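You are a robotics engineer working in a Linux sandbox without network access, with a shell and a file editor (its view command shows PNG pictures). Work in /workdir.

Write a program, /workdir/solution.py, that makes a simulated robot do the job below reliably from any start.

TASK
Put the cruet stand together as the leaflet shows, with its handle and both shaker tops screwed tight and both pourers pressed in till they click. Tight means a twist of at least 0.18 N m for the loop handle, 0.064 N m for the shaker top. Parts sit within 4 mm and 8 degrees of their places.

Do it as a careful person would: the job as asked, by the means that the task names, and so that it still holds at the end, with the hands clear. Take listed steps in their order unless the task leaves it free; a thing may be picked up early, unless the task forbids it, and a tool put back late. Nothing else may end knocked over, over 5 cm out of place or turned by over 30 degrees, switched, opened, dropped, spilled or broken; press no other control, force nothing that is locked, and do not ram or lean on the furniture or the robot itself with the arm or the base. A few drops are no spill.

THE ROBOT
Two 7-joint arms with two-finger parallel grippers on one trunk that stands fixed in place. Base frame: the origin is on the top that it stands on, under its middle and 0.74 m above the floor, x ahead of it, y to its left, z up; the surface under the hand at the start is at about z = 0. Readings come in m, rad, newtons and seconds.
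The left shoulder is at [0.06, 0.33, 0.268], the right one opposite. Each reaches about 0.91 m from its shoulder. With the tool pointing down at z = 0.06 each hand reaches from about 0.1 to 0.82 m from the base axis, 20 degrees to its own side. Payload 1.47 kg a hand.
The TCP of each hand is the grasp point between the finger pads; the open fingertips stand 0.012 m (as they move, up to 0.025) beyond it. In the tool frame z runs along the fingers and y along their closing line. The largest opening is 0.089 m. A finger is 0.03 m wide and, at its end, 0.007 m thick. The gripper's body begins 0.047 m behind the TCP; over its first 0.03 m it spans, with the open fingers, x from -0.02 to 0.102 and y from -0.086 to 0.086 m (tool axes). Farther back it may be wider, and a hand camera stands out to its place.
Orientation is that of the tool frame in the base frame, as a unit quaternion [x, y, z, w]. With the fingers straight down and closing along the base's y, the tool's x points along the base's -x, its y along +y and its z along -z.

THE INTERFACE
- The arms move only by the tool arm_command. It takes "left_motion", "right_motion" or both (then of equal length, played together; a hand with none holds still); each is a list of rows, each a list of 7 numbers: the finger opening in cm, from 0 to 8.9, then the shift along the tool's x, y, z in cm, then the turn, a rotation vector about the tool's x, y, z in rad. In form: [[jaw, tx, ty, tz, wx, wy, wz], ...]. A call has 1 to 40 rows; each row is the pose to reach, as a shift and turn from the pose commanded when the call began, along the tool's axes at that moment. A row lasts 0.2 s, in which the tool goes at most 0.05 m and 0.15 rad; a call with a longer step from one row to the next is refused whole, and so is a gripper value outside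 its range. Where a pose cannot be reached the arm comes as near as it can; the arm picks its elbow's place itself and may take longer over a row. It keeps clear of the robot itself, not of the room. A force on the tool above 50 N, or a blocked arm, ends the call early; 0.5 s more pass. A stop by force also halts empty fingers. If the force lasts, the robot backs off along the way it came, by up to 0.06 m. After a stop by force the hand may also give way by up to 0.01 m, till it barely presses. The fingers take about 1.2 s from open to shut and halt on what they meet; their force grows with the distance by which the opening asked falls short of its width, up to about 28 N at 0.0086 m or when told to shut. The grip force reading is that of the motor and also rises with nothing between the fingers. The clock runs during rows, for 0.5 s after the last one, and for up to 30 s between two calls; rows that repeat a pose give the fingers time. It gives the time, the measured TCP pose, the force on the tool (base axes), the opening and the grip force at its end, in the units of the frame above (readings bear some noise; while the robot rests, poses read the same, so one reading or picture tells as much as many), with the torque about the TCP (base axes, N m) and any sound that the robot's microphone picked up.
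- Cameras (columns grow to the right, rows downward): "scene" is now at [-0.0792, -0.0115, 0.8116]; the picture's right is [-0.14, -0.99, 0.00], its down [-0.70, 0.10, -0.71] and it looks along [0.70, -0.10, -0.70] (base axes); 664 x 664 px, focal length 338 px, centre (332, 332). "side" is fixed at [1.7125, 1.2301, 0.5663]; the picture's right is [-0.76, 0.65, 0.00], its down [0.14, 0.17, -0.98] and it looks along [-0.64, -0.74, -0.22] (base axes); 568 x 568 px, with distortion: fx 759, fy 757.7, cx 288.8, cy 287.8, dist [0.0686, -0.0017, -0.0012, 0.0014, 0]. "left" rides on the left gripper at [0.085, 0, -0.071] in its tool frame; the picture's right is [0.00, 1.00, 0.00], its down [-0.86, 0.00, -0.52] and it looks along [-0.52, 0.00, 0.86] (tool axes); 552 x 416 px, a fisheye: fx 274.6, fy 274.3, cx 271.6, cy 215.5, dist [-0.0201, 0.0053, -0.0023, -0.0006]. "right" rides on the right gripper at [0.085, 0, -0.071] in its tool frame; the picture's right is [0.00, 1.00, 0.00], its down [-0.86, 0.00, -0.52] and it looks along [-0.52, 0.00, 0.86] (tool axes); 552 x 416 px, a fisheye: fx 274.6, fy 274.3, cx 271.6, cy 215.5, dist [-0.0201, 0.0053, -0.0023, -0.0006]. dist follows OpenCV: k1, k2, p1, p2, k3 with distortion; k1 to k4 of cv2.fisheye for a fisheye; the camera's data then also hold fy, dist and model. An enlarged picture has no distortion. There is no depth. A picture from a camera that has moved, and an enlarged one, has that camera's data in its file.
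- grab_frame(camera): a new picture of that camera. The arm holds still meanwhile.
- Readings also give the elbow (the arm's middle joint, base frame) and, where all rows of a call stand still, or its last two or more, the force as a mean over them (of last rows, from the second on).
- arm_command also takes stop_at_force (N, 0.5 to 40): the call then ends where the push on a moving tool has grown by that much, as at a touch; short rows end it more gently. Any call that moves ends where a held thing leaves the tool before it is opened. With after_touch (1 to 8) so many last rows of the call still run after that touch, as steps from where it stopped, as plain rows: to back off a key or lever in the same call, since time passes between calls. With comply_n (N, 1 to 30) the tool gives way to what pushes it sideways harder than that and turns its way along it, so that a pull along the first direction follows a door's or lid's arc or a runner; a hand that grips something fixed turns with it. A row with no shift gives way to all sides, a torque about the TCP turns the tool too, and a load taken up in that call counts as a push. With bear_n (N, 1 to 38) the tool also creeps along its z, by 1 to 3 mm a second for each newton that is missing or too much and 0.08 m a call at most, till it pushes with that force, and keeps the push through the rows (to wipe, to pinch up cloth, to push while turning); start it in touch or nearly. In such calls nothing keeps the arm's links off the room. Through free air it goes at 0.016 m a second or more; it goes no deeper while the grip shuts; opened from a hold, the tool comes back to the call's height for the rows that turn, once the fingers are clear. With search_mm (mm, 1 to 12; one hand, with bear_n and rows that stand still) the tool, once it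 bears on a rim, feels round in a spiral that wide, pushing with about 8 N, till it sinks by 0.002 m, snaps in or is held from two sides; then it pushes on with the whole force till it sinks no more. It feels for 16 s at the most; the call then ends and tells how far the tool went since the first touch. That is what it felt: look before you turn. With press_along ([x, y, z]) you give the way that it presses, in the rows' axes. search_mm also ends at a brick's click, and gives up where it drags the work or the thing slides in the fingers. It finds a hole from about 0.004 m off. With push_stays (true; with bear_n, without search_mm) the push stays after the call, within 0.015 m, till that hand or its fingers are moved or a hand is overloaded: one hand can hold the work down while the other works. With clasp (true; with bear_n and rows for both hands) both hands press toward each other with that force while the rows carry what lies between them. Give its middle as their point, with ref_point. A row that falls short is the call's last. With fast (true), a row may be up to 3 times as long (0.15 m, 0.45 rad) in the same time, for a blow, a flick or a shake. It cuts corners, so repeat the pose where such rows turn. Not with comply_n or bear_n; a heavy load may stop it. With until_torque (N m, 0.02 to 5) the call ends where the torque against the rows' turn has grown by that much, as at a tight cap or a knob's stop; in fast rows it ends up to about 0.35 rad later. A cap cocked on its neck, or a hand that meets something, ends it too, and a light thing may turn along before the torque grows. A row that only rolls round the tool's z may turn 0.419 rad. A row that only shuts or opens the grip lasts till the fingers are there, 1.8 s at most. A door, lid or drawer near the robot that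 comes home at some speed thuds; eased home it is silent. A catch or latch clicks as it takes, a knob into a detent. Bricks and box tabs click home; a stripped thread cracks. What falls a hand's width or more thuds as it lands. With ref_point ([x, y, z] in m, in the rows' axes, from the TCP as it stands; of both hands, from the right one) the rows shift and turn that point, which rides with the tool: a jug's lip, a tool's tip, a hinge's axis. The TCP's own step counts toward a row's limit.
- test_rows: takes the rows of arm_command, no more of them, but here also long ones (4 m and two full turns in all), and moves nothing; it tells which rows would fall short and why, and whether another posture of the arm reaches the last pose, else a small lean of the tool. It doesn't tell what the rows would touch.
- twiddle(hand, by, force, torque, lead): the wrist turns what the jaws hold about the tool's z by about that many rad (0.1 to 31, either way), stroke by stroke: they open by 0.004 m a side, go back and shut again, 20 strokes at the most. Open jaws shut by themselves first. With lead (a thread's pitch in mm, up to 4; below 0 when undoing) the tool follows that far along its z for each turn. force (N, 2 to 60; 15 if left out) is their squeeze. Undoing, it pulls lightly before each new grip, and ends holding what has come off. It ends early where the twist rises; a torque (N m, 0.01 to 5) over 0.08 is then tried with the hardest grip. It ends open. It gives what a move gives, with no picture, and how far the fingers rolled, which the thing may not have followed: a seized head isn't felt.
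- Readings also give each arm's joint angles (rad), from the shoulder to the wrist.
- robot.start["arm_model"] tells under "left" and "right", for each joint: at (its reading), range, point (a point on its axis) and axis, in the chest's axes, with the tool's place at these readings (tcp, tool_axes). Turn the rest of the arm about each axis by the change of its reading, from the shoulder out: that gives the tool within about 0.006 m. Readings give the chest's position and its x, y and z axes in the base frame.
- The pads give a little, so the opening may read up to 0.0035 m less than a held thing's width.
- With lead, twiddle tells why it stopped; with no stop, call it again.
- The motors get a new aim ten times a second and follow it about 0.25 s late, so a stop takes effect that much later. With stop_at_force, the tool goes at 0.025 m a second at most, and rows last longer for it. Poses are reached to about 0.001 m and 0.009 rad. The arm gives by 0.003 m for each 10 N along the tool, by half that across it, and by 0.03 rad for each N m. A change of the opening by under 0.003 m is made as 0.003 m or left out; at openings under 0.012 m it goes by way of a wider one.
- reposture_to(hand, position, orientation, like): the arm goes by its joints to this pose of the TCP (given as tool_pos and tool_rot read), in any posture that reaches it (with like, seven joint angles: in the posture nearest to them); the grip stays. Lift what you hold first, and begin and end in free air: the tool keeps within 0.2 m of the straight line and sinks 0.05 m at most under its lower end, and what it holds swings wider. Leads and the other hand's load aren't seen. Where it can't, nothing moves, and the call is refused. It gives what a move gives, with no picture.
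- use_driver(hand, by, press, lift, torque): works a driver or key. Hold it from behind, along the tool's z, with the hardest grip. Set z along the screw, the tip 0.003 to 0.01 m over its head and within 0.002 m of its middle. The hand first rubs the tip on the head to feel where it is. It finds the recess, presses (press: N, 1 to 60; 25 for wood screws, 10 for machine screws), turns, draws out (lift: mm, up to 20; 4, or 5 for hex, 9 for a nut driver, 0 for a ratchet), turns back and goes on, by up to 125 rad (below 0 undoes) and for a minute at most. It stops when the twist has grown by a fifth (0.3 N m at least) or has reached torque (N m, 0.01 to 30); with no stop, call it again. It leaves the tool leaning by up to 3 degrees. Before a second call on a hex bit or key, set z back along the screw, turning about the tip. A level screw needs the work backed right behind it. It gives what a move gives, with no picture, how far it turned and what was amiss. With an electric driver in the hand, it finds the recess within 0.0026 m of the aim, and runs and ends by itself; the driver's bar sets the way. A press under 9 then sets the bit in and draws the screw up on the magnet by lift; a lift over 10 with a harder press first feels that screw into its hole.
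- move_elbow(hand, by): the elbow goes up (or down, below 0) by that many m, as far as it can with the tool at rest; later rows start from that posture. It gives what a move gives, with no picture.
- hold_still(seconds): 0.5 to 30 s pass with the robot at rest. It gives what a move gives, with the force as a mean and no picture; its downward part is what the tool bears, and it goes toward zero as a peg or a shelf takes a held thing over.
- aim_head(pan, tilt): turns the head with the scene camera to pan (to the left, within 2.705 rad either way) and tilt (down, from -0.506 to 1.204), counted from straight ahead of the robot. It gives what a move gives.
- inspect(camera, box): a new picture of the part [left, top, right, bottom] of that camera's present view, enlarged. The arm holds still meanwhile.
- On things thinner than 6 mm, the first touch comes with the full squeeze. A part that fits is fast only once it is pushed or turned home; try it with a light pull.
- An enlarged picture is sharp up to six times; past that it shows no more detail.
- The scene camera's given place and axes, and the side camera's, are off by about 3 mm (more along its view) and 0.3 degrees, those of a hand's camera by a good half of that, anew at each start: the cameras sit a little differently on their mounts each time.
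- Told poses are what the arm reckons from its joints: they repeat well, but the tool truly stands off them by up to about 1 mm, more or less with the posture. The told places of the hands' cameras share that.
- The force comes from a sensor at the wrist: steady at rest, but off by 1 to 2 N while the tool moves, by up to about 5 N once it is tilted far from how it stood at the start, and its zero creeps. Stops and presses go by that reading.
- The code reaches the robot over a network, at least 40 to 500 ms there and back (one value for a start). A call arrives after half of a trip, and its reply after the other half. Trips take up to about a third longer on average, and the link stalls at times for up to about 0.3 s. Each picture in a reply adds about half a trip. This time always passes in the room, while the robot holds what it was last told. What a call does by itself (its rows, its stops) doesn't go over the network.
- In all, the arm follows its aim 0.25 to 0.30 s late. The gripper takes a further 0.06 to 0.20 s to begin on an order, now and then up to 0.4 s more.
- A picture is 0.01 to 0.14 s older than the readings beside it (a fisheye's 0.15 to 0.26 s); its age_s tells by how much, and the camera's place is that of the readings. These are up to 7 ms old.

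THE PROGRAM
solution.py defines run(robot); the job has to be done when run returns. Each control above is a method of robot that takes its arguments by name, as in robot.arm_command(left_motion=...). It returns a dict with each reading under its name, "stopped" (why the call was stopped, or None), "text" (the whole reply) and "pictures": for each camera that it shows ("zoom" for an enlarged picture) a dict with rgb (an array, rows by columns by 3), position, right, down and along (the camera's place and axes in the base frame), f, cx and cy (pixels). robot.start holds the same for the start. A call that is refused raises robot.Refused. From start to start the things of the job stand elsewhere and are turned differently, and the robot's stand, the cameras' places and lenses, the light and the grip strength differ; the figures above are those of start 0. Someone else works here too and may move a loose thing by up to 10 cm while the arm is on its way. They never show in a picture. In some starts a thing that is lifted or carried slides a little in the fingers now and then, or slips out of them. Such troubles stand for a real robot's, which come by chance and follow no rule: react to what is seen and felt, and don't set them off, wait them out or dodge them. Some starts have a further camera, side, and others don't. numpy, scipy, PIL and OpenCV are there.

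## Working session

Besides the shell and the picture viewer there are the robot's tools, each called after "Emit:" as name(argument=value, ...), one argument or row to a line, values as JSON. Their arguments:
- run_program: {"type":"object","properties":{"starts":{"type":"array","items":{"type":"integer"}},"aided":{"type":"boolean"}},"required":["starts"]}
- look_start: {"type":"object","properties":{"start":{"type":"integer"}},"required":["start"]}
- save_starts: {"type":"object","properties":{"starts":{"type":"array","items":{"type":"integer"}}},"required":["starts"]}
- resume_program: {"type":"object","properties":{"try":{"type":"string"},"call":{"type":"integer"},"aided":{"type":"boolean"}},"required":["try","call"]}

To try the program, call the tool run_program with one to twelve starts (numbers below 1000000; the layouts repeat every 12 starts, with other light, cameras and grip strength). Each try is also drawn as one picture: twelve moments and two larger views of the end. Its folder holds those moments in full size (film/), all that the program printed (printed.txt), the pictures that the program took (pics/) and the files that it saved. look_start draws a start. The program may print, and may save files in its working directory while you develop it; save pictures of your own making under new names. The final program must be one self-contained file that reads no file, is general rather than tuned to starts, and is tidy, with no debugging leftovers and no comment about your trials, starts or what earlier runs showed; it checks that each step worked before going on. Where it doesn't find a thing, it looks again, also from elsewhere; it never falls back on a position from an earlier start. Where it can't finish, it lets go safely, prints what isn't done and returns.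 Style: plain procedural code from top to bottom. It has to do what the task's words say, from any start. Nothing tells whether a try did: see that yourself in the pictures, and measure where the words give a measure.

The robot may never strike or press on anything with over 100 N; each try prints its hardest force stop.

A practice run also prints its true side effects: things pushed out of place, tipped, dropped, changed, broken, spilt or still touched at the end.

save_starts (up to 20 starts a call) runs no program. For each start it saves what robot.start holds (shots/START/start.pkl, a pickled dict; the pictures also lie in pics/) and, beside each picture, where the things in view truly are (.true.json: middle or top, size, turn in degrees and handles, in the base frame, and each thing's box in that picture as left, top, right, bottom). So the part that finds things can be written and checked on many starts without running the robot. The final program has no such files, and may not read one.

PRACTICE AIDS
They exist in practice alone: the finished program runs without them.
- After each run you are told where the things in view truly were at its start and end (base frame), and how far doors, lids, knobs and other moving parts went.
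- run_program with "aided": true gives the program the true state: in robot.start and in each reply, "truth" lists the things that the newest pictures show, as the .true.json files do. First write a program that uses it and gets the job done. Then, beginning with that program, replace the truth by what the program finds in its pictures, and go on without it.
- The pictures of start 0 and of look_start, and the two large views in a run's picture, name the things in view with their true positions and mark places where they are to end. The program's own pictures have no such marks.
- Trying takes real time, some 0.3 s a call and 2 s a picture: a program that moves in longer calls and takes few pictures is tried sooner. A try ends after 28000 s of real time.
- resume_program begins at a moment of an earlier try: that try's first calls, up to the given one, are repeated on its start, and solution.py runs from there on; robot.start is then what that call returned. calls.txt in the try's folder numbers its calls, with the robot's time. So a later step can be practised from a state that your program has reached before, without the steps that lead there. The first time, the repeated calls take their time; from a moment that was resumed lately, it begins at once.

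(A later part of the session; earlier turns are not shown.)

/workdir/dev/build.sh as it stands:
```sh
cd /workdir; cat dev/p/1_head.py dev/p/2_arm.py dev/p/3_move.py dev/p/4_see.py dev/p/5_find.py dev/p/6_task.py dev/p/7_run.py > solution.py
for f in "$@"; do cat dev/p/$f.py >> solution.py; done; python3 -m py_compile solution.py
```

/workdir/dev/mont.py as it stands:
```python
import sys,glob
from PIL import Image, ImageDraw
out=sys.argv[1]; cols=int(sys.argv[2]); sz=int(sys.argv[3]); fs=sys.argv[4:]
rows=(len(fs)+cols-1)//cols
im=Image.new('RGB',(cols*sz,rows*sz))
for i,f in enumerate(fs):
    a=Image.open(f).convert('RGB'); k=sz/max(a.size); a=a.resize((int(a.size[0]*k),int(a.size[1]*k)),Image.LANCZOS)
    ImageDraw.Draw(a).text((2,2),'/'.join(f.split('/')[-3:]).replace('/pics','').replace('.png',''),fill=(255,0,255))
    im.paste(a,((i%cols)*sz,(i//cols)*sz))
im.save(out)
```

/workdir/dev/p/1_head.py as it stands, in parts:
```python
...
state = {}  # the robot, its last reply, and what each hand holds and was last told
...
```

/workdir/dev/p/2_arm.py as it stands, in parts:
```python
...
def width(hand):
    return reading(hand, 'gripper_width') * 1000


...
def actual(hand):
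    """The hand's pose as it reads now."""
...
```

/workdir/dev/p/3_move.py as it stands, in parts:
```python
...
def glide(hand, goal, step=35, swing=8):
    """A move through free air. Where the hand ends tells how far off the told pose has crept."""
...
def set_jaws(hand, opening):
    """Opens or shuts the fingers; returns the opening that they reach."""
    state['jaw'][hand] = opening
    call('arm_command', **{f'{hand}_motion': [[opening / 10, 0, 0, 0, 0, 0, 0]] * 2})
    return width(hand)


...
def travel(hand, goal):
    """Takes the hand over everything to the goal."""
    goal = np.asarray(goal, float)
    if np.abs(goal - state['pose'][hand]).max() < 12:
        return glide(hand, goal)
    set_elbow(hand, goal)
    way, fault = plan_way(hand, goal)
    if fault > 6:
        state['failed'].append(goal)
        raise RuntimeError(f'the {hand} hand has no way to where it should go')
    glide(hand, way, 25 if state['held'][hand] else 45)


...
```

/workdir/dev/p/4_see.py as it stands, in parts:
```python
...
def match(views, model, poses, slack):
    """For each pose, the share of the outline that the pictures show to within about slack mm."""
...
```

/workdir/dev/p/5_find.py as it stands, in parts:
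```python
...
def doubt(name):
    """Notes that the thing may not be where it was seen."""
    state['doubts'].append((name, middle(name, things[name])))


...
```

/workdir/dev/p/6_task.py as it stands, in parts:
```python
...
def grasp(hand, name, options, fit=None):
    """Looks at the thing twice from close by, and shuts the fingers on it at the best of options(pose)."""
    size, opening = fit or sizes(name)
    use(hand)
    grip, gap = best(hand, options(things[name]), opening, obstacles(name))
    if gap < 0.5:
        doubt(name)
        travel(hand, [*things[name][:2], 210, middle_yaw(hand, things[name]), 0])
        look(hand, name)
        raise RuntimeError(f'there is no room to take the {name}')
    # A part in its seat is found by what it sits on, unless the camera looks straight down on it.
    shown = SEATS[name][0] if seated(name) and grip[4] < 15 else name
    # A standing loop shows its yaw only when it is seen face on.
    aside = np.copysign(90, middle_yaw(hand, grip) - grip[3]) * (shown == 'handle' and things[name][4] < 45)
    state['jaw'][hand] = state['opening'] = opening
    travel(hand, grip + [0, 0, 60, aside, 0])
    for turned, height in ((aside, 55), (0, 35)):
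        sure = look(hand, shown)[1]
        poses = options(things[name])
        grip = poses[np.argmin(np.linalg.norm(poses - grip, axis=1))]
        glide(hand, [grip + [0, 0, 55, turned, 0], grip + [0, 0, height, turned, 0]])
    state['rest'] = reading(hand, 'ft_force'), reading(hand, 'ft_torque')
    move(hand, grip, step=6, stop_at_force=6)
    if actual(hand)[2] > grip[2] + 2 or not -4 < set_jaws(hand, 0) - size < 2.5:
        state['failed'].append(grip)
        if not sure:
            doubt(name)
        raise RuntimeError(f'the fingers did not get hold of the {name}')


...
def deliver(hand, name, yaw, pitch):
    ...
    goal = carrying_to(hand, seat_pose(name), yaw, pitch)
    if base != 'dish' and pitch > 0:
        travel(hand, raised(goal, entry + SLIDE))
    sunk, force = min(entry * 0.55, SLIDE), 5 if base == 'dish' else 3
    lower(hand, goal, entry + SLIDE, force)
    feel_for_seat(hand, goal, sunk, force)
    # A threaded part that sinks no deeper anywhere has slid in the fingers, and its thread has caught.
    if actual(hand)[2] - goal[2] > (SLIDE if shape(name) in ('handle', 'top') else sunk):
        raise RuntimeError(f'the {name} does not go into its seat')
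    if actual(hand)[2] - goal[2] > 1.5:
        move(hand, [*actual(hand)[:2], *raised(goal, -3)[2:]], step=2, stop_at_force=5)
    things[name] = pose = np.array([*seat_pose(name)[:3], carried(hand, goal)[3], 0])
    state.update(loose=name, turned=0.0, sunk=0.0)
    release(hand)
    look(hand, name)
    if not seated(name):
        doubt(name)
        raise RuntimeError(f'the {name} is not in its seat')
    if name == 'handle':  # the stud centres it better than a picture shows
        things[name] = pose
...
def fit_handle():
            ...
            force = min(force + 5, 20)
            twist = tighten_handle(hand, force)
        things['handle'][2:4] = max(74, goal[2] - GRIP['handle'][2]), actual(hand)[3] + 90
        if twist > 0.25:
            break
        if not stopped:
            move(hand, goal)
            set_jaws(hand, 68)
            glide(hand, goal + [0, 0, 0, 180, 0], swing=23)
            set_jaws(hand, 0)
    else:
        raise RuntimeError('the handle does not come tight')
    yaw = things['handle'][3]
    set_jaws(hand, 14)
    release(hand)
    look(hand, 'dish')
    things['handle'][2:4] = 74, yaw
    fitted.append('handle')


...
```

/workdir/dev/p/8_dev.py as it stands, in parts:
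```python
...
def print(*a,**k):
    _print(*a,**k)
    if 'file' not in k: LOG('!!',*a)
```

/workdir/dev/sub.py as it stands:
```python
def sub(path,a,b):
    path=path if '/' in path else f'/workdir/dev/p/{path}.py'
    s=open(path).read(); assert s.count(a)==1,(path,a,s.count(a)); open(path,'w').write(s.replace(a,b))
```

View /tmp/m.png

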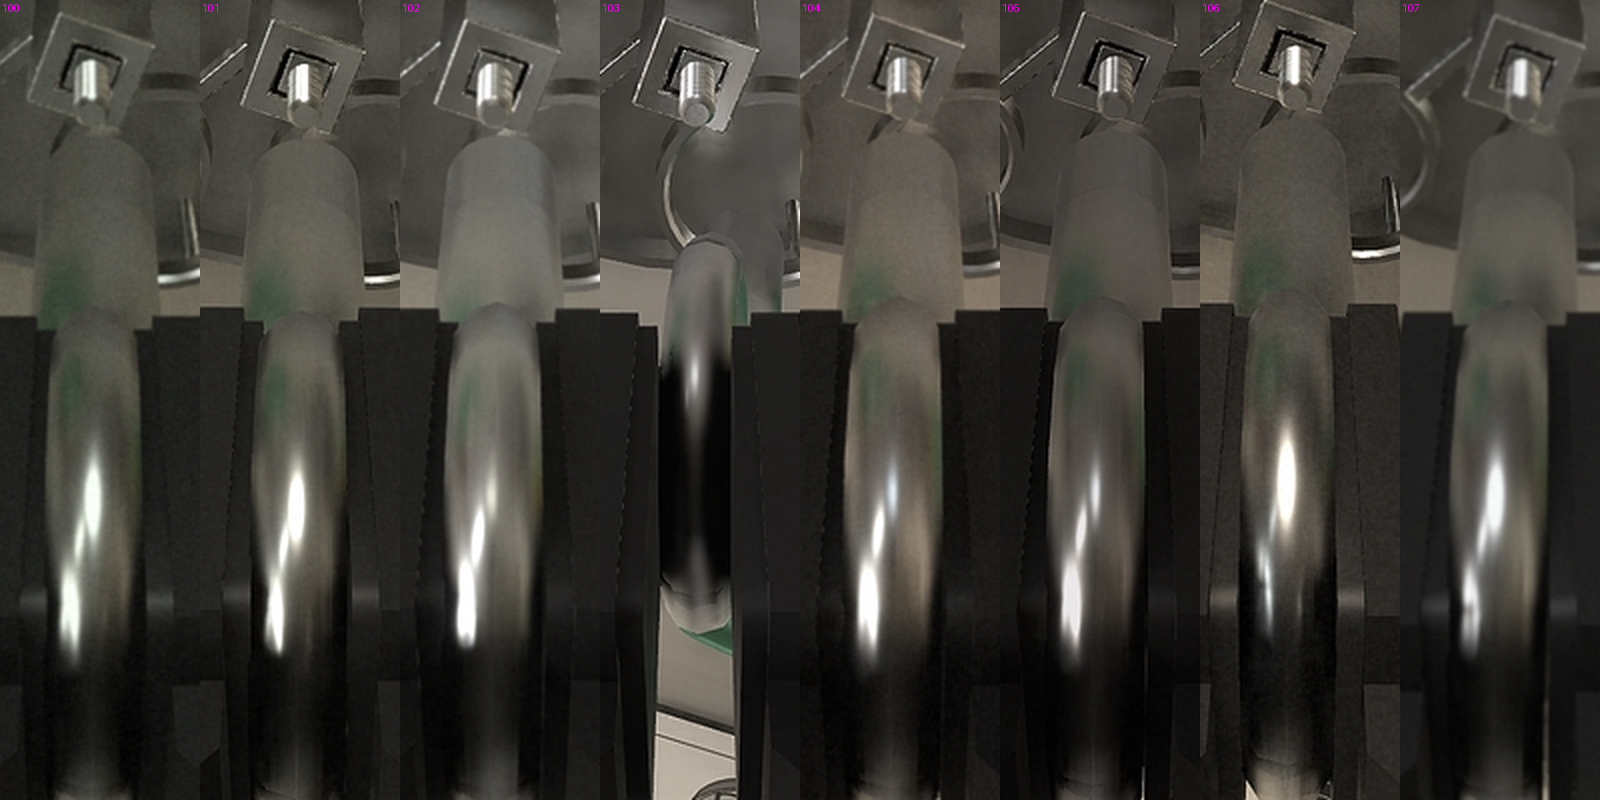

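```bash
cd /workdir; cat > solution.py <<'E'
def run(robot):
    import numpy as np
    print({k:robot.start[k] for k in ('time','right_tool_pos','right_tool_rot','right_gripper_width','right_ft_force') if k in robot.start})
    r=robot.grab_frame(camera='right')
    for t in r['truth']:
        if t['name'] in ('loop handle','left cruet tray','oil cruet'): print(t['name'],t['centre'],t['yaw'],t['tilt'])
E
grep -h INHAND runs/04[0-7]_*/log.txt | awk '{n=$3; if(n=="top"||n=="pourer") r=$(NF>0?0:0); for(i=1;i<=NF;i++) if($i=="rate") print n, $(i+1)}' | sort -k1,1 -k2,2n | awk '{a[$1]=a[$1]" "$2} END{for(k in a) print k, a[k]}' | cut -c1-420
```

```text
oil  0.38 0.41 0.43 0.44 0.46 0.47 0.54 0.58 0.60 0.60 0.62 0.62 0.64 0.65 0.65 0.66 0.66 0.67 0.68 0.68
vinegar  0.37 0.38 0.38 0.41 0.41 0.42 0.45 0.50 0.52 0.52 0.53 0.54 0.54 0.56 0.57 0.58 0.61 0.61 0.65 0.66
carrier  0.49 0.55 0.55 0.57 0.58 0.58 0.59 0.60 0.60 0.60 0.60 0.61 0.61 0.62 0.62 0.62 0.62 0.62 0.62 0.62 0.62 0.62 0.63 0.63 0.63 0.63 0.63 0.64 0.65 0.65 0.65 0.65 0.65 0.66 0.66 0.66 0.67
salt  0.23 0.35 0.38 0.39 0.40 0.40 0.41 0.41 0.41 0.42 0.43 0.45 0.45 0.46 0.47 0.47 0.48 0.48 0.48 0.50 0.50 0.50 0.51 0.51 0.51 0.52
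holder  0.12 0.19 0.19 0.22 0.27 0.27 0.27 0.28 0.28 0.28 0.28 0.28 0.29 0.29 0.30 0.30 0.32 0.32 0.33 0.33 0.33 0.33 0.33 0.33 0.34 0.37 0.39 0.40
top  0.23 0.25 0.36 0.41 0.50 0.50 0.52 0.52 0.53 0.53 0.53 0.56 0.56 0.58 0.58 0.59 0.59 0.59 0.59 0.60 0.60 0.60 0.61 0.62 0.66 0.66 0.67 0.68 0.68 0.70 0.70 0.71 0.71 0.71 0.72 0.74 0.74 0.80 0.85 0.86 0.87
pepper  0.33 0.33 0.34 0.36 0.36 0.37 0.37 0.37 0.39 0.40 0.40 0.41 0.41 0.42 0.43 0.43 0.43 0.43 0.44 0.44 0.45 0.47 0.47 0.48 0.48 0.49 0.51
pourer  0.46 0.49 0.49 0.49 0.51 0.51 0.51 0.52 0.52 0.52 0.52 0.52 0.53 0.54 0.54 0.55 0.56 0.56 0.57 0.57 0.57 0.58 0.58 0.58 0.58 0.59 0.59 0.59 0.59 0.60 0.61 0.61 0.61 0.62 0.63 0.64 0.65 0.65 0.67
handle  0.41 0.50 0.52 0.53 0.54 0.56 0.56 0.57 0.58 0.58 0.59 0.59 0.59 0.60 0.60 0.61 0.61 0.61 0.61 0.62 0.62 0.63 0.63 0.65 0.66 0.66 0.66 0.68 0.69 0.70 0.72 0.72
```

Emit:
resume_program(
  try="048_start103",
  call=101,
  aided=true,
)

```text
start 103: the program ran to its end; ended at 213 s after 1 calls; force stops 0; side effects: none; picture: runs/049_start103/film.png
truly, at the start (base frame, m): cruet stand dish middle [0.516, 0.134, 0.044], turned 83.0 degrees; ring carrier middle [0.42, -0.179, 0.038], turned 88.0 degrees; oil cruet middle [0.577, -0.13, 0.059], turned 88.0 degrees; vinegar cruet middle [0.397, 0.355, 0.059], turned 90.0 degrees; salt shaker middle [0.497, 0.355, 0.035], turned 90.0 degrees; pepper shaker middle [0.573, -0.21, 0.035], turned 88.0 degrees; toothpick holder middle [0.587, 0.35, 0.038], turned 90.0 degrees; loop handle middle [0.511, -0.283, 0.052], turned 88.0 degrees; pourer middle [0.411, 0.452, 0.016], turned -83.0 degrees; pourer middle [0.496, 0.588, 0.012], turned 29.0 degrees; shaker top middle [0.535, 0.417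, 0.013], turned -179.0 degrees; shaker top middle [0.472, 0.435, 0.013], turned 14.0 degrees; right cruet tray middle [0.497, 0.425, 0.008], turned 90.0 degrees; cruet leaflet middle [0.176, -0.006, 0.133], turned 93.0 degrees; left cruet tray middle [0.474, -0.201, 0.01], turned 88.0 degrees
truly, at the end (base frame, m): cruet stand dish middle [0.518, 0.07, 0.044], turned 100.0 degrees; ring carrier middle [0.516, 0.078, 0.04], turned -170.0 degrees; oil cruet middle [0.577, -0.13, 0.059], turned 88.0 degrees; vinegar cruet middle [0.397, 0.355, 0.059], turned 90.0 degrees; salt shaker middle [0.497, 0.355, 0.035], turned 90.0 degrees; pepper shaker middle [0.573, -0.21, 0.035], turned 88.0 degrees; toothpick holder middle [0.587, 0.35, 0.038], turned 90.0 degrees; loop handle middle [0.511, -0.283, 0.052], turned 88.0 degrees; pourer middle [0.411, 0.452, 0.016], turned -83.0 degrees; pourer middle [0.496, 0.588, 0.012], turned 29.0 degrees; shaker top middle [0.535, 0.417, 0.013], turned -179.0 degrees; shaker top middle [0.472, 0.435, 0.013], turned 14.0 degrees; left cruet tray middle [0.474, -0.201, 0.01], turned 88.0 degrees; right cruet tray middle [0.497, 0.425, 0.008], turned 90.0 degrees; red staff t-shirt middle [0.463, 0.737, 0.044], its own corners (two of the hem, then the upper outer ends) [[0.472, 0.642, 0.005], [0.444, 0.747, 0.002], [0.592, 0.656, 0.012], [0.403, 0.667, 0.001]], the middle of its top edge [0.495, 0.848, 0.005], 12% lying open; cruet leaflet middle [0.176, -0.006, 0.133], turned 93.0 degrees
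{'time': 211.9, 'right_tool_pos': [0.5115, -0.2826, 0.1149], 'right_tool_rot': [0.735, 0.678, 0.001, 0.001], 'right_gripper_width': 0.0396, 'right_ft_force': [-0.1, 0.4, -0.6]}
oil cruet [0.577, -0.13, 0.059] 88.0 0
loop handle [0.511, -0.283, 0.052] 88.0 0
left cruet tray [0.474, -0.201, 0.01] 88.0 0
```

Emit:
resume_program(
  try="048_start103",
  call=103,
  aided=true,
)

```text
start 103: the program ran to its end; ended at 217 s after 1 calls; force stops 0; side effects: cruet handle is still touched; picture: runs/050_start103/film.png
truly, at the start (base frame, m): cruet stand dish middle [0.516, 0.134, 0.044], turned 83.0 degrees; ring carrier middle [0.42, -0.179, 0.038], turned 88.0 degrees; oil cruet middle [0.577, -0.13, 0.059], turned 88.0 degrees; vinegar cruet middle [0.397, 0.355, 0.059], turned 90.0 degrees; salt shaker middle [0.497, 0.355, 0.035], turned 90.0 degrees; pepper shaker middle [0.573, -0.21, 0.035], turned 88.0 degrees; toothpick holder middle [0.587, 0.35, 0.038], turned 90.0 degrees; loop handle middle [0.511, -0.283, 0.052], turned 88.0 degrees; pourer middle [0.411, 0.452, 0.016], turned -83.0 degrees; pourer middle [0.496, 0.588, 0.012], turned 29.0 degrees; shaker top middle [0.535, 0.417, 0.013], turned -179.0 degrees; shaker top middle [0.472, 0.435, 0.013], turned 14.0 degrees; right cruet tray middle [0.497, 0.425, 0.008], turned 90.0 degrees; cruet leaflet middle [0.176, -0.006, 0.133], turned 93.0 degrees; left cruet tray middle [0.474, -0.201, 0.01], turned 88.0 degrees
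truly, at the end (base frame, m): cruet stand dish middle [0.518, 0.07, 0.044], turned 100.0 degrees; ring carrier middle [0.516, 0.078, 0.04], turned -170.0 degrees; oil cruet middle [0.577, -0.13, 0.059], turned 88.0 degrees; vinegar cruet middle [0.397, 0.355, 0.059], turned 90.0 degrees; salt shaker middle [0.497, 0.355, 0.035], turned 90.0 degrees; pepper shaker middle [0.573, -0.21, 0.035], turned 88.0 degrees; toothpick holder middle [0.587, 0.35, 0.038], turned 90.0 degrees; loop handle middle [0.511, -0.283, 0.052], turned 85.0 degrees; pourer middle [0.411, 0.452, 0.016], turned -83.0 degrees; pourer middle [0.496, 0.588, 0.012], turned 29.0 degrees; shaker top middle [0.535, 0.417, 0.013], turned -179.0 degrees; shaker top middle [0.472, 0.435, 0.013], turned 14.0 degrees; left cruet tray middle [0.474, -0.201, 0.01], turned 88.0 degrees; right cruet tray middle [0.497, 0.425, 0.008], turned 90.0 degrees; red staff t-shirt middle [0.463, 0.737, 0.044], its own corners (two of the hem, then the upper outer ends) [[0.472, 0.642, 0.005], [0.444, 0.747, 0.002], [0.592, 0.656, 0.012], [0.403, 0.667, 0.001]], the middle of its top edge [0.495, 0.848, 0.005], 12% lying open; cruet leaflet middle [0.176, -0.006, 0.133], turned 93.0 degrees
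{'time': 216.2, 'right_tool_pos': [0.5111, -0.2821, 0.0798], 'right_tool_rot': [0.736, 0.677, 0.0, 0.0], 'right_gripper_width': 0.008, 'right_ft_force': [-0.3, 0.3, -0.6]}
oil cruet [0.577, -0.13, 0.059] 88.0 0
loop handle [0.511, -0.283, 0.052] 85.0 1
left cruet tray [0.474, -0.201, 0.01] 88.0 0
```

Emit:
resume_program(
  try="048_start103",
  call=104,
  aided=true,
)

```text
start 103: the program ran to its end; ended at 222 s after 1 calls; force stops 0; side effects: cruet handle is still touched; picture: runs/051_start103/film.png
truly, at the start (base frame, m): cruet stand dish middle [0.516, 0.134, 0.044], turned 83.0 degrees; ring carrier middle [0.42, -0.179, 0.038], turned 88.0 degrees; oil cruet middle [0.577, -0.13, 0.059], turned 88.0 degrees; vinegar cruet middle [0.397, 0.355, 0.059], turned 90.0 degrees; salt shaker middle [0.497, 0.355, 0.035], turned 90.0 degrees; pepper shaker middle [0.573, -0.21, 0.035], turned 88.0 degrees; toothpick holder middle [0.587, 0.35, 0.038], turned 90.0 degrees; loop handle middle [0.511, -0.283, 0.052], turned 88.0 degrees; pourer middle [0.411, 0.452, 0.016], turned -83.0 degrees; pourer middle [0.496, 0.588, 0.012], turned 29.0 degrees; shaker top middle [0.535, 0.417, 0.013], turned -179.0 degrees; shaker top middle [0.472, 0.435, 0.013], turned 14.0 degrees; right cruet tray middle [0.497, 0.425, 0.008], turned 90.0 degrees; cruet leaflet middle [0.176, -0.006, 0.133], turned 93.0 degrees; left cruet tray middle [0.474, -0.201, 0.01], turned 88.0 degrees
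truly, at the end (base frame, m): cruet stand dish middle [0.518, 0.07, 0.044], turned 100.0 degrees; ring carrier middle [0.516, 0.078, 0.04], turned -170.0 degrees; oil cruet middle [0.577, -0.13, 0.059], turned 88.0 degrees; vinegar cruet middle [0.397, 0.355, 0.059], turned 90.0 degrees; salt shaker middle [0.497, 0.355, 0.035], turned 90.0 degrees; pepper shaker middle [0.573, -0.21, 0.035], turned 88.0 degrees; toothpick holder middle [0.587, 0.35, 0.038], turned 90.0 degrees; loop handle middle [0.517, 0.069, 0.159], turned 30.0 degrees; pourer middle [0.411, 0.452, 0.016], turned -83.0 degrees; pourer middle [0.496, 0.588, 0.012], turned 29.0 degrees; shaker top middle [0.535, 0.417, 0.013], turned -179.0 degrees; shaker top middle [0.472, 0.435, 0.013], turned 14.0 degrees; left cruet tray middle [0.474, -0.201, 0.01], turned 88.0 degrees; right cruet tray middle [0.497, 0.425, 0.008], turned 90.0 degrees; cruet leaflet middle [0.176, -0.006, 0.133], turned 93.0 degrees; red staff t-shirt middle [0.463, 0.737, 0.044], its own corners (two of the hem, then the upper outer ends) [[0.472, 0.642, 0.005], [0.444, 0.747, 0.002], [0.592, 0.656, 0.012], [0.403, 0.667, 0.001]], the middle of its top edge [0.495, 0.848, 0.005], 12% lying open
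{'time': 220.9, 'right_tool_pos': [0.5182, 0.0694, 0.1869], 'right_tool_rot': [0.965, 0.261, 0.001, 0.0], 'right_gripper_width': 0.008, 'right_ft_force': [-0.2, 0.7, -1.5]}
oil cruet [0.577, -0.13, 0.059] 88.0 0
loop handle [0.517, 0.069, 0.159] 30.0 1
left cruet tray [0.474, -0.201, 0.01] 88.0 0
```

```bash
cd /workdir; ls runs/051_start103/pics | tail; tail -3 runs/051_start103/calls.txt; cat runs/048_start103/pics/129_zoom.json; echo; cat runs/048_start103/pics/135_zoom.json
```

```text
131_right.json
131_right.png
103 216.2 s arm_command
104 220.9 s arm_command
105 221.3 s grab_frame
{"position": [0.5911, 0.1112, 0.2579], "right": [0.5008, -0.8656, -0.0001], "down": [-0.7415, -0.4291, 0.5159], "along": [-0.4467, -0.2582, -0.8566], "f": 582.8, "cx": 280.5, "cy": 153.4, "age_s": 0.212}
{"position": [0.5924, 0.1111, 0.2819], "right": [0.5008, -0.8656, 0.0002], "down": [-0.7415, -0.4288, 0.516], "along": [-0.4467, -0.2586, -0.8565], "f": 692.7, "cx": 283.8, "cy": 314.3, "age_s": 0.193}
```

```bash
cd /workdir; python3 dev/mont.py /tmp/m.png 2 800 runs/051_start103/pics/131_right.png runs/048_start103/pics/129_zoom.png; cat runs/051_start103/pics/131_right.json
```

```text
{"position": [0.5914, 0.1118, 0.2579], "right": [0.5039, -0.8638, 0.0001], "down": [-0.7401, -0.4317, 0.5156], "along": [-0.4454, -0.2599, -0.8568], "f": 274.6, "cx": 271.6, "cy": 215.5, "fy": 274.3, "dist": [-0.0201, 0.0053, -0.0023, -0.0006], "model": "fisheye", "age_s": 0.202}
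```

View /tmp/m.png

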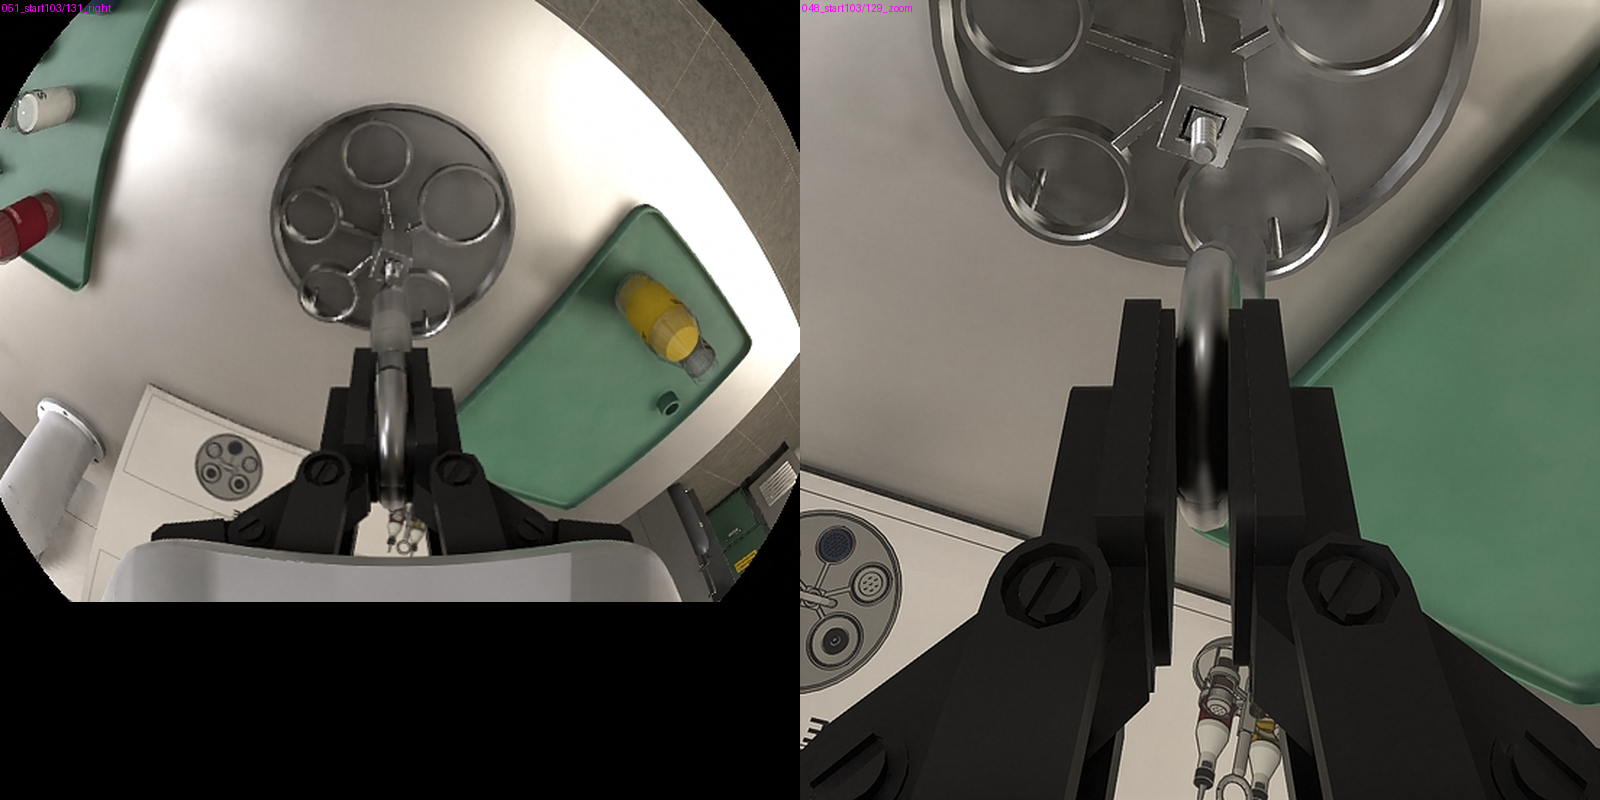

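```bash
cd /workdir; python3 - <<'E'
import glob,re,collections
D=collections.defaultdict(list)
for f in sorted(glob.glob('runs/04[0-7]_*/log.txt')):
    name=None; last=None
    for l in open(f):
        m=re.match(r'\s+INHAND k\d+ (\w+)',l)
        if m: name=m.group(1)
        if l.startswith('#'): last=l
        m=re.match(r'\s+LOWER short (\S+)',l)
        if m and name:
            D[name].append((float(m.group(1)),'TOUCH' in last)); name=None
for k,v in D.items():
    print(k,len(v),'no touch:',sorted(a for a,t in v if not t),'| touch:',min(a for a,t in v if t) if any(t for a,t in v) else None, sorted(a for a,t in v if t)[len(v)//3:][:1], max(a for a,t in v))
E
sed -n 1,40p dev/dv.py | cut -c1-220
```

```text
carrier 37 no touch: [] | touch: -0.1 [0.4] 65.9
handle 32 no touch: [-2.9, -0.3, -0.2, -0.1] | touch: -0.5 [-0.3] 10.1
holder 28 no touch: [-0.4, -0.1] | touch: -0.7 [0.0] 28.1
pepper 27 no touch: [-0.7] | touch: -0.6 [-0.3] 31.6
salt 26 no touch: [-0.9, -0.8, -0.7, -0.4] | touch: -0.7 [-0.2] 28.3
top 41 no touch: [-2.7] | touch: -1.9 [0.0] 2.3
oil 20 no touch: [-1.7, -1.5, -1.2, -1.1, -0.1, 0.2] | touch: -0.4 [0.1] 1.0
vinegar 20 no touch: [-1.0, -0.9, -0.9, -0.7, -0.6, -0.4, -0.3, -0.2, 0.2] | touch: -0.5 [0.1] 0.5
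pourer 39 no touch: [] | touch: -0.5 [0.2] 11.5
import os
os.environ.setdefault('PARTS','1_head 2_arm 3_move 4_see 5_find 6_task')
exec(open('/workdir/dev/vis.py').read())
src=open('/workdir/dev/p/8_dev.py').read()
exec(src[src.index('def R1'):src.index('def pack')])
def unpack(pic):
    pic=dict(pic); pic['rgb']=cv2.imdecode(pic['rgb'],1); return pic
def restore(path):
    k=pickle.load(open(glob.glob(path)[0],'rb')); things.clear(); things.update(k['things']); fitted[:]=k['fitted']; state.clear(); state.update(k['state']); state['fallen']=state.get('fallen') if isinstance(state.get('f
    for h in HANDS: state['lens'][h]['gains']=white_balance(cv2.imread(os.path.dirname(glob.glob(path)[0])+f'/pics/000_{h}.png')[...,::-1])
    return k
def sviews(k):
    V=[prepare(unpack(v['pic']),state['lens'][v['hand']]['gains']) for v in k['views']]
    for v,s in zip(V,k['views']):
        v.update({a:s[a] for a in('eye','axes') if a in s})
        L=state['lens'][s['hand']]; tool=v['axes']@L['axes'].T; tcp=v['eye']-tool@L['eye']
        if 'eye' in s: blank([v],hand_skin(hand_boxes(width(s['hand'])+4)[:2],6)@tool.T+tcp)
    return V,[t for v in k['views'] for t in v['truth']]
def kview(k):
    v=prepare(unpack(k['pic'])); v.update({a:k[a] for a in('eye','axes') if a in k}); return v
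def bestviews(V,p,n=2):
    ok=[v for v in V if all(20<a<v['rgb'].shape[0]-20 for a in project(v,np.array(p[:3],float)))]
    return sorted(ok,key=lambda v:np.linalg.norm(v['eye']-p[:3]))[:n]
def show(run,ns,size=330,cols=3,margin=1.9):
    ims=[]
    for n in ns:
        k=restore(f'/workdir/runs/{run}/k{n:03d}.pkl'); v=kview(k); p,r=k['found']
        m=in_sight(v,edges(k['name']),p,k['cover'].astype(float))
        ims.append(label(draw(v,[(m,p)],size,margin=margin,gain=1.1),f"k{n} {k['name']} {r:.2f}"))
    sheet(ims,cols)
```

```bash
cd /workdir; grep -l "LOWER short -2.[79]" runs/04[0-7]_*/log.txt | while read f; do echo $f; grep -B9 -A7 "LOWER short -2.[79]" $f | sed -e 's/\[[-0-9., ]*\]\( \|$\)\(TOUCH\)\?$/\2/' | cut -c1-150 | head -40; done
```

```text
runs/040_start41/log.txt
#460 825 grasp<insert l [558.1, 184.4, 69.0, 110.1, 30.1] F[0.1, -0.5, -0.2] T0.0 w44.0 
#461 827 grasp<insert l [558.3, 184.6, 33.6, 110.1, 30.2] F[0.0, -0.5, 0.1] T-0.01 w44.0 
#462 829 set_jaws<grasp l [558.3, 184.7, 33.8, 110.2, 29.8] F[-0.1, -0.4, 0.0] T0.0 w31.6 
#463 834 travel<deliver l [414.1, -55.8, 120.3, 169.8, 30.1] F[0.2, -0.4, 0.0] T0.02 w31.6 
   INHAND k075 top 2 shift [0.0, 0.2, -6.3] rate 0.53 ERR [-1.9, 0.1, -5.7] true yaw 134 tilt 1
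   LOOK k076 pepper [450.8, -61.6, 6.0, -0.6, 0.0] rate 0.74 moved 2.4 ERR [-1.2, 0.4, 0.0] true yaw 93 tilt 0
#466 838 travel<deliver l [450.7, -60.7, 118.4, 170.1, 30.0] F[0.3, -0.5, -0.3] T0.02 w31.6 
#467 839 lower<lower l [450.7, -60.9, 118.7, 170.1, 30.0] F[0.2, -0.4, -0.3] T0.01 w31.6 
#468 844 lower<lower l [451.1, -61.4, 95.3, 170.1, 30.0] F[-0.7, -0.2, 0.7] T0.03 w31.6 
   LOWER short -2.7 aside 
#469 845 set_jaws<release l [451.1, -61.4, 95.3, 170.1, 30.0] F[-0.1, -0.5, -0.1] T0.04 w43.6 
#470 847 release<deliver l [451.0, -61.8, 155.3, 170.1, 30.0] F[-0.2, -0.4, -0.2] T0.01 w43.6 
   LOOK k077 top 2 [450.8, -61.4, 62.0, 169.8, 0.0] rate 0.65 moved 0.1 ERR [-0.2, 0.6, 0.0] true yaw 136 tilt 0
   GRASP left [499.3, -78.9, 150.0, 191.0, 0.0] gap 40.0 opening 40
#472 850 set_elbow<travel l [451.0, -61.5, 259.7, 170.3, 29.9] F[0.1, -0.8, -0.2] T0.04 w39.6 
#473 851 set_elbow<travel l [451.1, -61.8, 260.5, 170.3, 30.0] F[0.0, -0.6, -0.2] T0.03 w39.6 
#474 854 travel<grasp l [499.2, -79.0, 210.4, -169.0, 0.0] F[0.1, -0.5, -0.1] T-0.01 w39.6 
runs/045_start63/log.txt
   LOOK k031 handle [474.7, -286.9, 8.0, 59.1, 93.0] rate 0.46 moved 1.0 ERR [-0.7, -0.8, -2.5] true yaw -30 tilt 95
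#255 507 grasp<make_ready r [494.7, -254.0, 81.4, 59.2, 60.0] F[-0.9, 0.1, 0.4] T0.11 w60.0 
   LOOK k032 handle [470.5, -288.7, 8.0, 54.6, 93.0] rate 0.45 moved 4.5 ERR [-1.7, -4.6, -2.5] true yaw -30 tilt 95
#257 510 grasp<make_ready r [492.5, -257.7, 62.0, 54.6, 59.9] F[-0.7, 0.1, 0.8] T0.08 w60.0 
#258 512 grasp<make_ready r [492.7, -257.8, 26.9, 54.6, 59.9] F[-0.6, 0.2, 0.6] T0.08 w60.0 
#259 514 set_jaws<grasp r [492.6, -257.8, 27.0, 54.5, 59.9] F[-0.8, 0.3, 1.0] T0.06 w16.0 
#260 519 travel<travel r [488.9, -263.6, 68.4, 59.9, -29.6] F[-0.1, -0.7, -2.3] T0.0 w16.0 
#261 520 lower<lower r [489.4, -263.9, 54.1, 59.9, -30.1] F[-0.1, -0.5, -2.0] T-0.01 w16.0 
#262 523 lower<lower r [489.3, -263.0, 35.7, 60.1, -30.1] F[0.0, -0.4, -2.0] T-0.01 w16.0 
   LOWER short -2.7 aside 
#263 525 set_jaws<release r [489.2, -262.9, 35.6, 59.9, -30.2] F[-0.2, -0.3, -0.9] T-0.03 w60.4 
#264 527 release<put_down r [489.1, -262.9, 95.7, 59.9, -30.2] F[0.0, -0.5, -1.1] T-0.01 w60.4 
   LOOK k033 handle [498.5, -248.2, 0.0, 77.0, 0.0] rate 0.36 moved 1.2 ERR [1.5, 0.8, 1.0] true yaw 59 tilt 2
   GRASP right [498.5, -248.2, 76.0, -193.0, 0.0] gap 40.0 opening 40
#266 530 set_elbow<travel r [488.3, -262.7, 259.8, 59.9, -30.2] F[0.0, -0.4, -1.2] T-0.01 w40.5 
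#267 532 set_elbow<travel r [489.7, -263.0, 260.4, 60.0, -30.1] F[-0.1, -0.1, -0.9] T-0.03 w40.5 
#268 538 travel<travel r [494.0, -255.9, 135.8, -117.1, 0.0] F[-0.1, -0.2, -0.4] T-0.02 w40.5 
runs/047_start73/log.txt
   LOOK k037 handle [512.4, 62.5, 6.0, 339.8, 0.0] rate 0.35 moved 0.9 ERR [14.2, 43.7, -8.7] true yaw 82 tilt 46
#391 760 grasp<insert l [511.9, 63.0, 117.1, 69.9, -0.3] F[0.3, 0.2, 0.2] T0.01 w39.5 
#392 763 grasp<insert l [512.6, 62.4, 82.0, 69.9, -0.2] F[0.5, -0.2, 0.1] T0.01 w39.5 
#393 765 set_jaws<grasp l [512.2, 62.6, 81.6, 70.0, -0.3] F[-0.3, -0.2, 0.4] T0.03 w8.0 
#394 771 travel<travel l [504.9, 100.9, 187.4, -151.9, 0.0] F[0.4, 0.0, -0.9] T0.01 w8.0 
   INHAND k038 handle shift [-0.0, -1.0, 0.0] rate 0.53 ERR [-37.0, -22.5, -7.3] true yaw -146 tilt 53
   LOOK k039 dish [505.0, 100.3, 0.0, -171.9, 0.0] rate 0.53 moved 0.9 ERR [1.0, 0.3, 0.0] true yaw -172 tilt 0
#397 773 lower<lower l [505.2, 99.8, 179.7, -151.8, 0.0] F[0.6, 0.1, -0.9] T0.01 w8.0 
#398 777 lower<lower l [505.3, 99.3, 150.7, -151.8, 0.0] F[0.4, 0.0, -0.9] T0.01 w8.0 
   LOWER short -2.9 aside 
#399 778 set_jaws<release l [505.3, 99.3, 150.8, -151.8, 0.0] F[0.6, -0.1, 0.3] T0.01 w39.5 
#400 780 release<deliver l [505.6, 99.2, 210.9, -151.8, 0.0] F[0.3, -0.2, 0.1] T0.01 w39.5 
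   LOOK k040 handle [499.9, 107.0, 78.0, 113.1, 0.0] rate 0.14 moved 8.5 ERR [15.4, 56.8, 3.8] true yaw 12 tilt 129
!! Mishap: the handle is not where it should be.
#402 785 let_go<attempt l [505.9, 99.5, 271.0, -151.8, 0.0] F[0.5, 0.1, 0.4] T0.0 w39.5 
#403 787 travel<travel l [469.6, 100.8, 340.4, -179.9, 14.8] F[0.2, 0.2, 0.1] T0.0 w39.5 
#408 792 travel<travel l [470.0, 289.6, 339.3, -179.9, 15.1] F[0.0, 0.4, 0.1] T-0.01 w39.5 
```

```bash
cd /workdir; python3 - <<'E'
exec(open('/workdir/dev/sub.py').read())
sub('3_move', """    glide(hand, way, 25 if state['held'][hand] else 45)
""", """    if state['held'][hand]:  # the arm cuts corners, and a load has to be out of its socket before it goes sideways
        glide(hand, way[3], 10)
        glide(hand, way[3:], 25)
    else:
        glide(hand, way, 45)
""")
sub('6_task', """        if not sure:
            doubt(name)
        raise RuntimeError(f'the fingers did not get hold""", """        if not sure or width(hand) < 1:
            doubt(name)
        raise RuntimeError(f'the fingers did not get hold""")
sub('6_task', """        raise RuntimeError(f'the {name} does not go into its seat')
""", """        raise RuntimeError(f'the {name} does not go into its seat')
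    if name == 'handle' and actual(hand)[2] - goal[2] < -2:
        raise RuntimeError('the handle misses the stud')
""")
sub('6_task', """            glide(hand, goal + [0, 0, 0, 180, 0], swing=23)
            set_jaws(hand, 0)
""", """            glide(hand, goal + [0, 0, 0, 180, 0], swing=23)
            if set_jaws(hand, 0) < 1:
                doubt('handle')
                raise RuntimeError('the handle has come off the stud')
""")
E
bash dev/build.sh 8_dev; cat runs/048_start101/printed.txt; awk '{print $1,$2,$4}' runs/048_start101/calls.txt | awk '{if($3=="inspect"){c++} else c=0; if(c==4) print $1,$2}' | tr '\n' ';'
```

```text
Mishap: the left hand did not get where it should: it fell short.
The cruet stand is together.
12 18.6;17 21.4;22 24.4;27 28.2;34 33.4;39 36.5;513 902.9;518 905.6;523 908.6;530 914.0;537 919.0;542 922.7;
```

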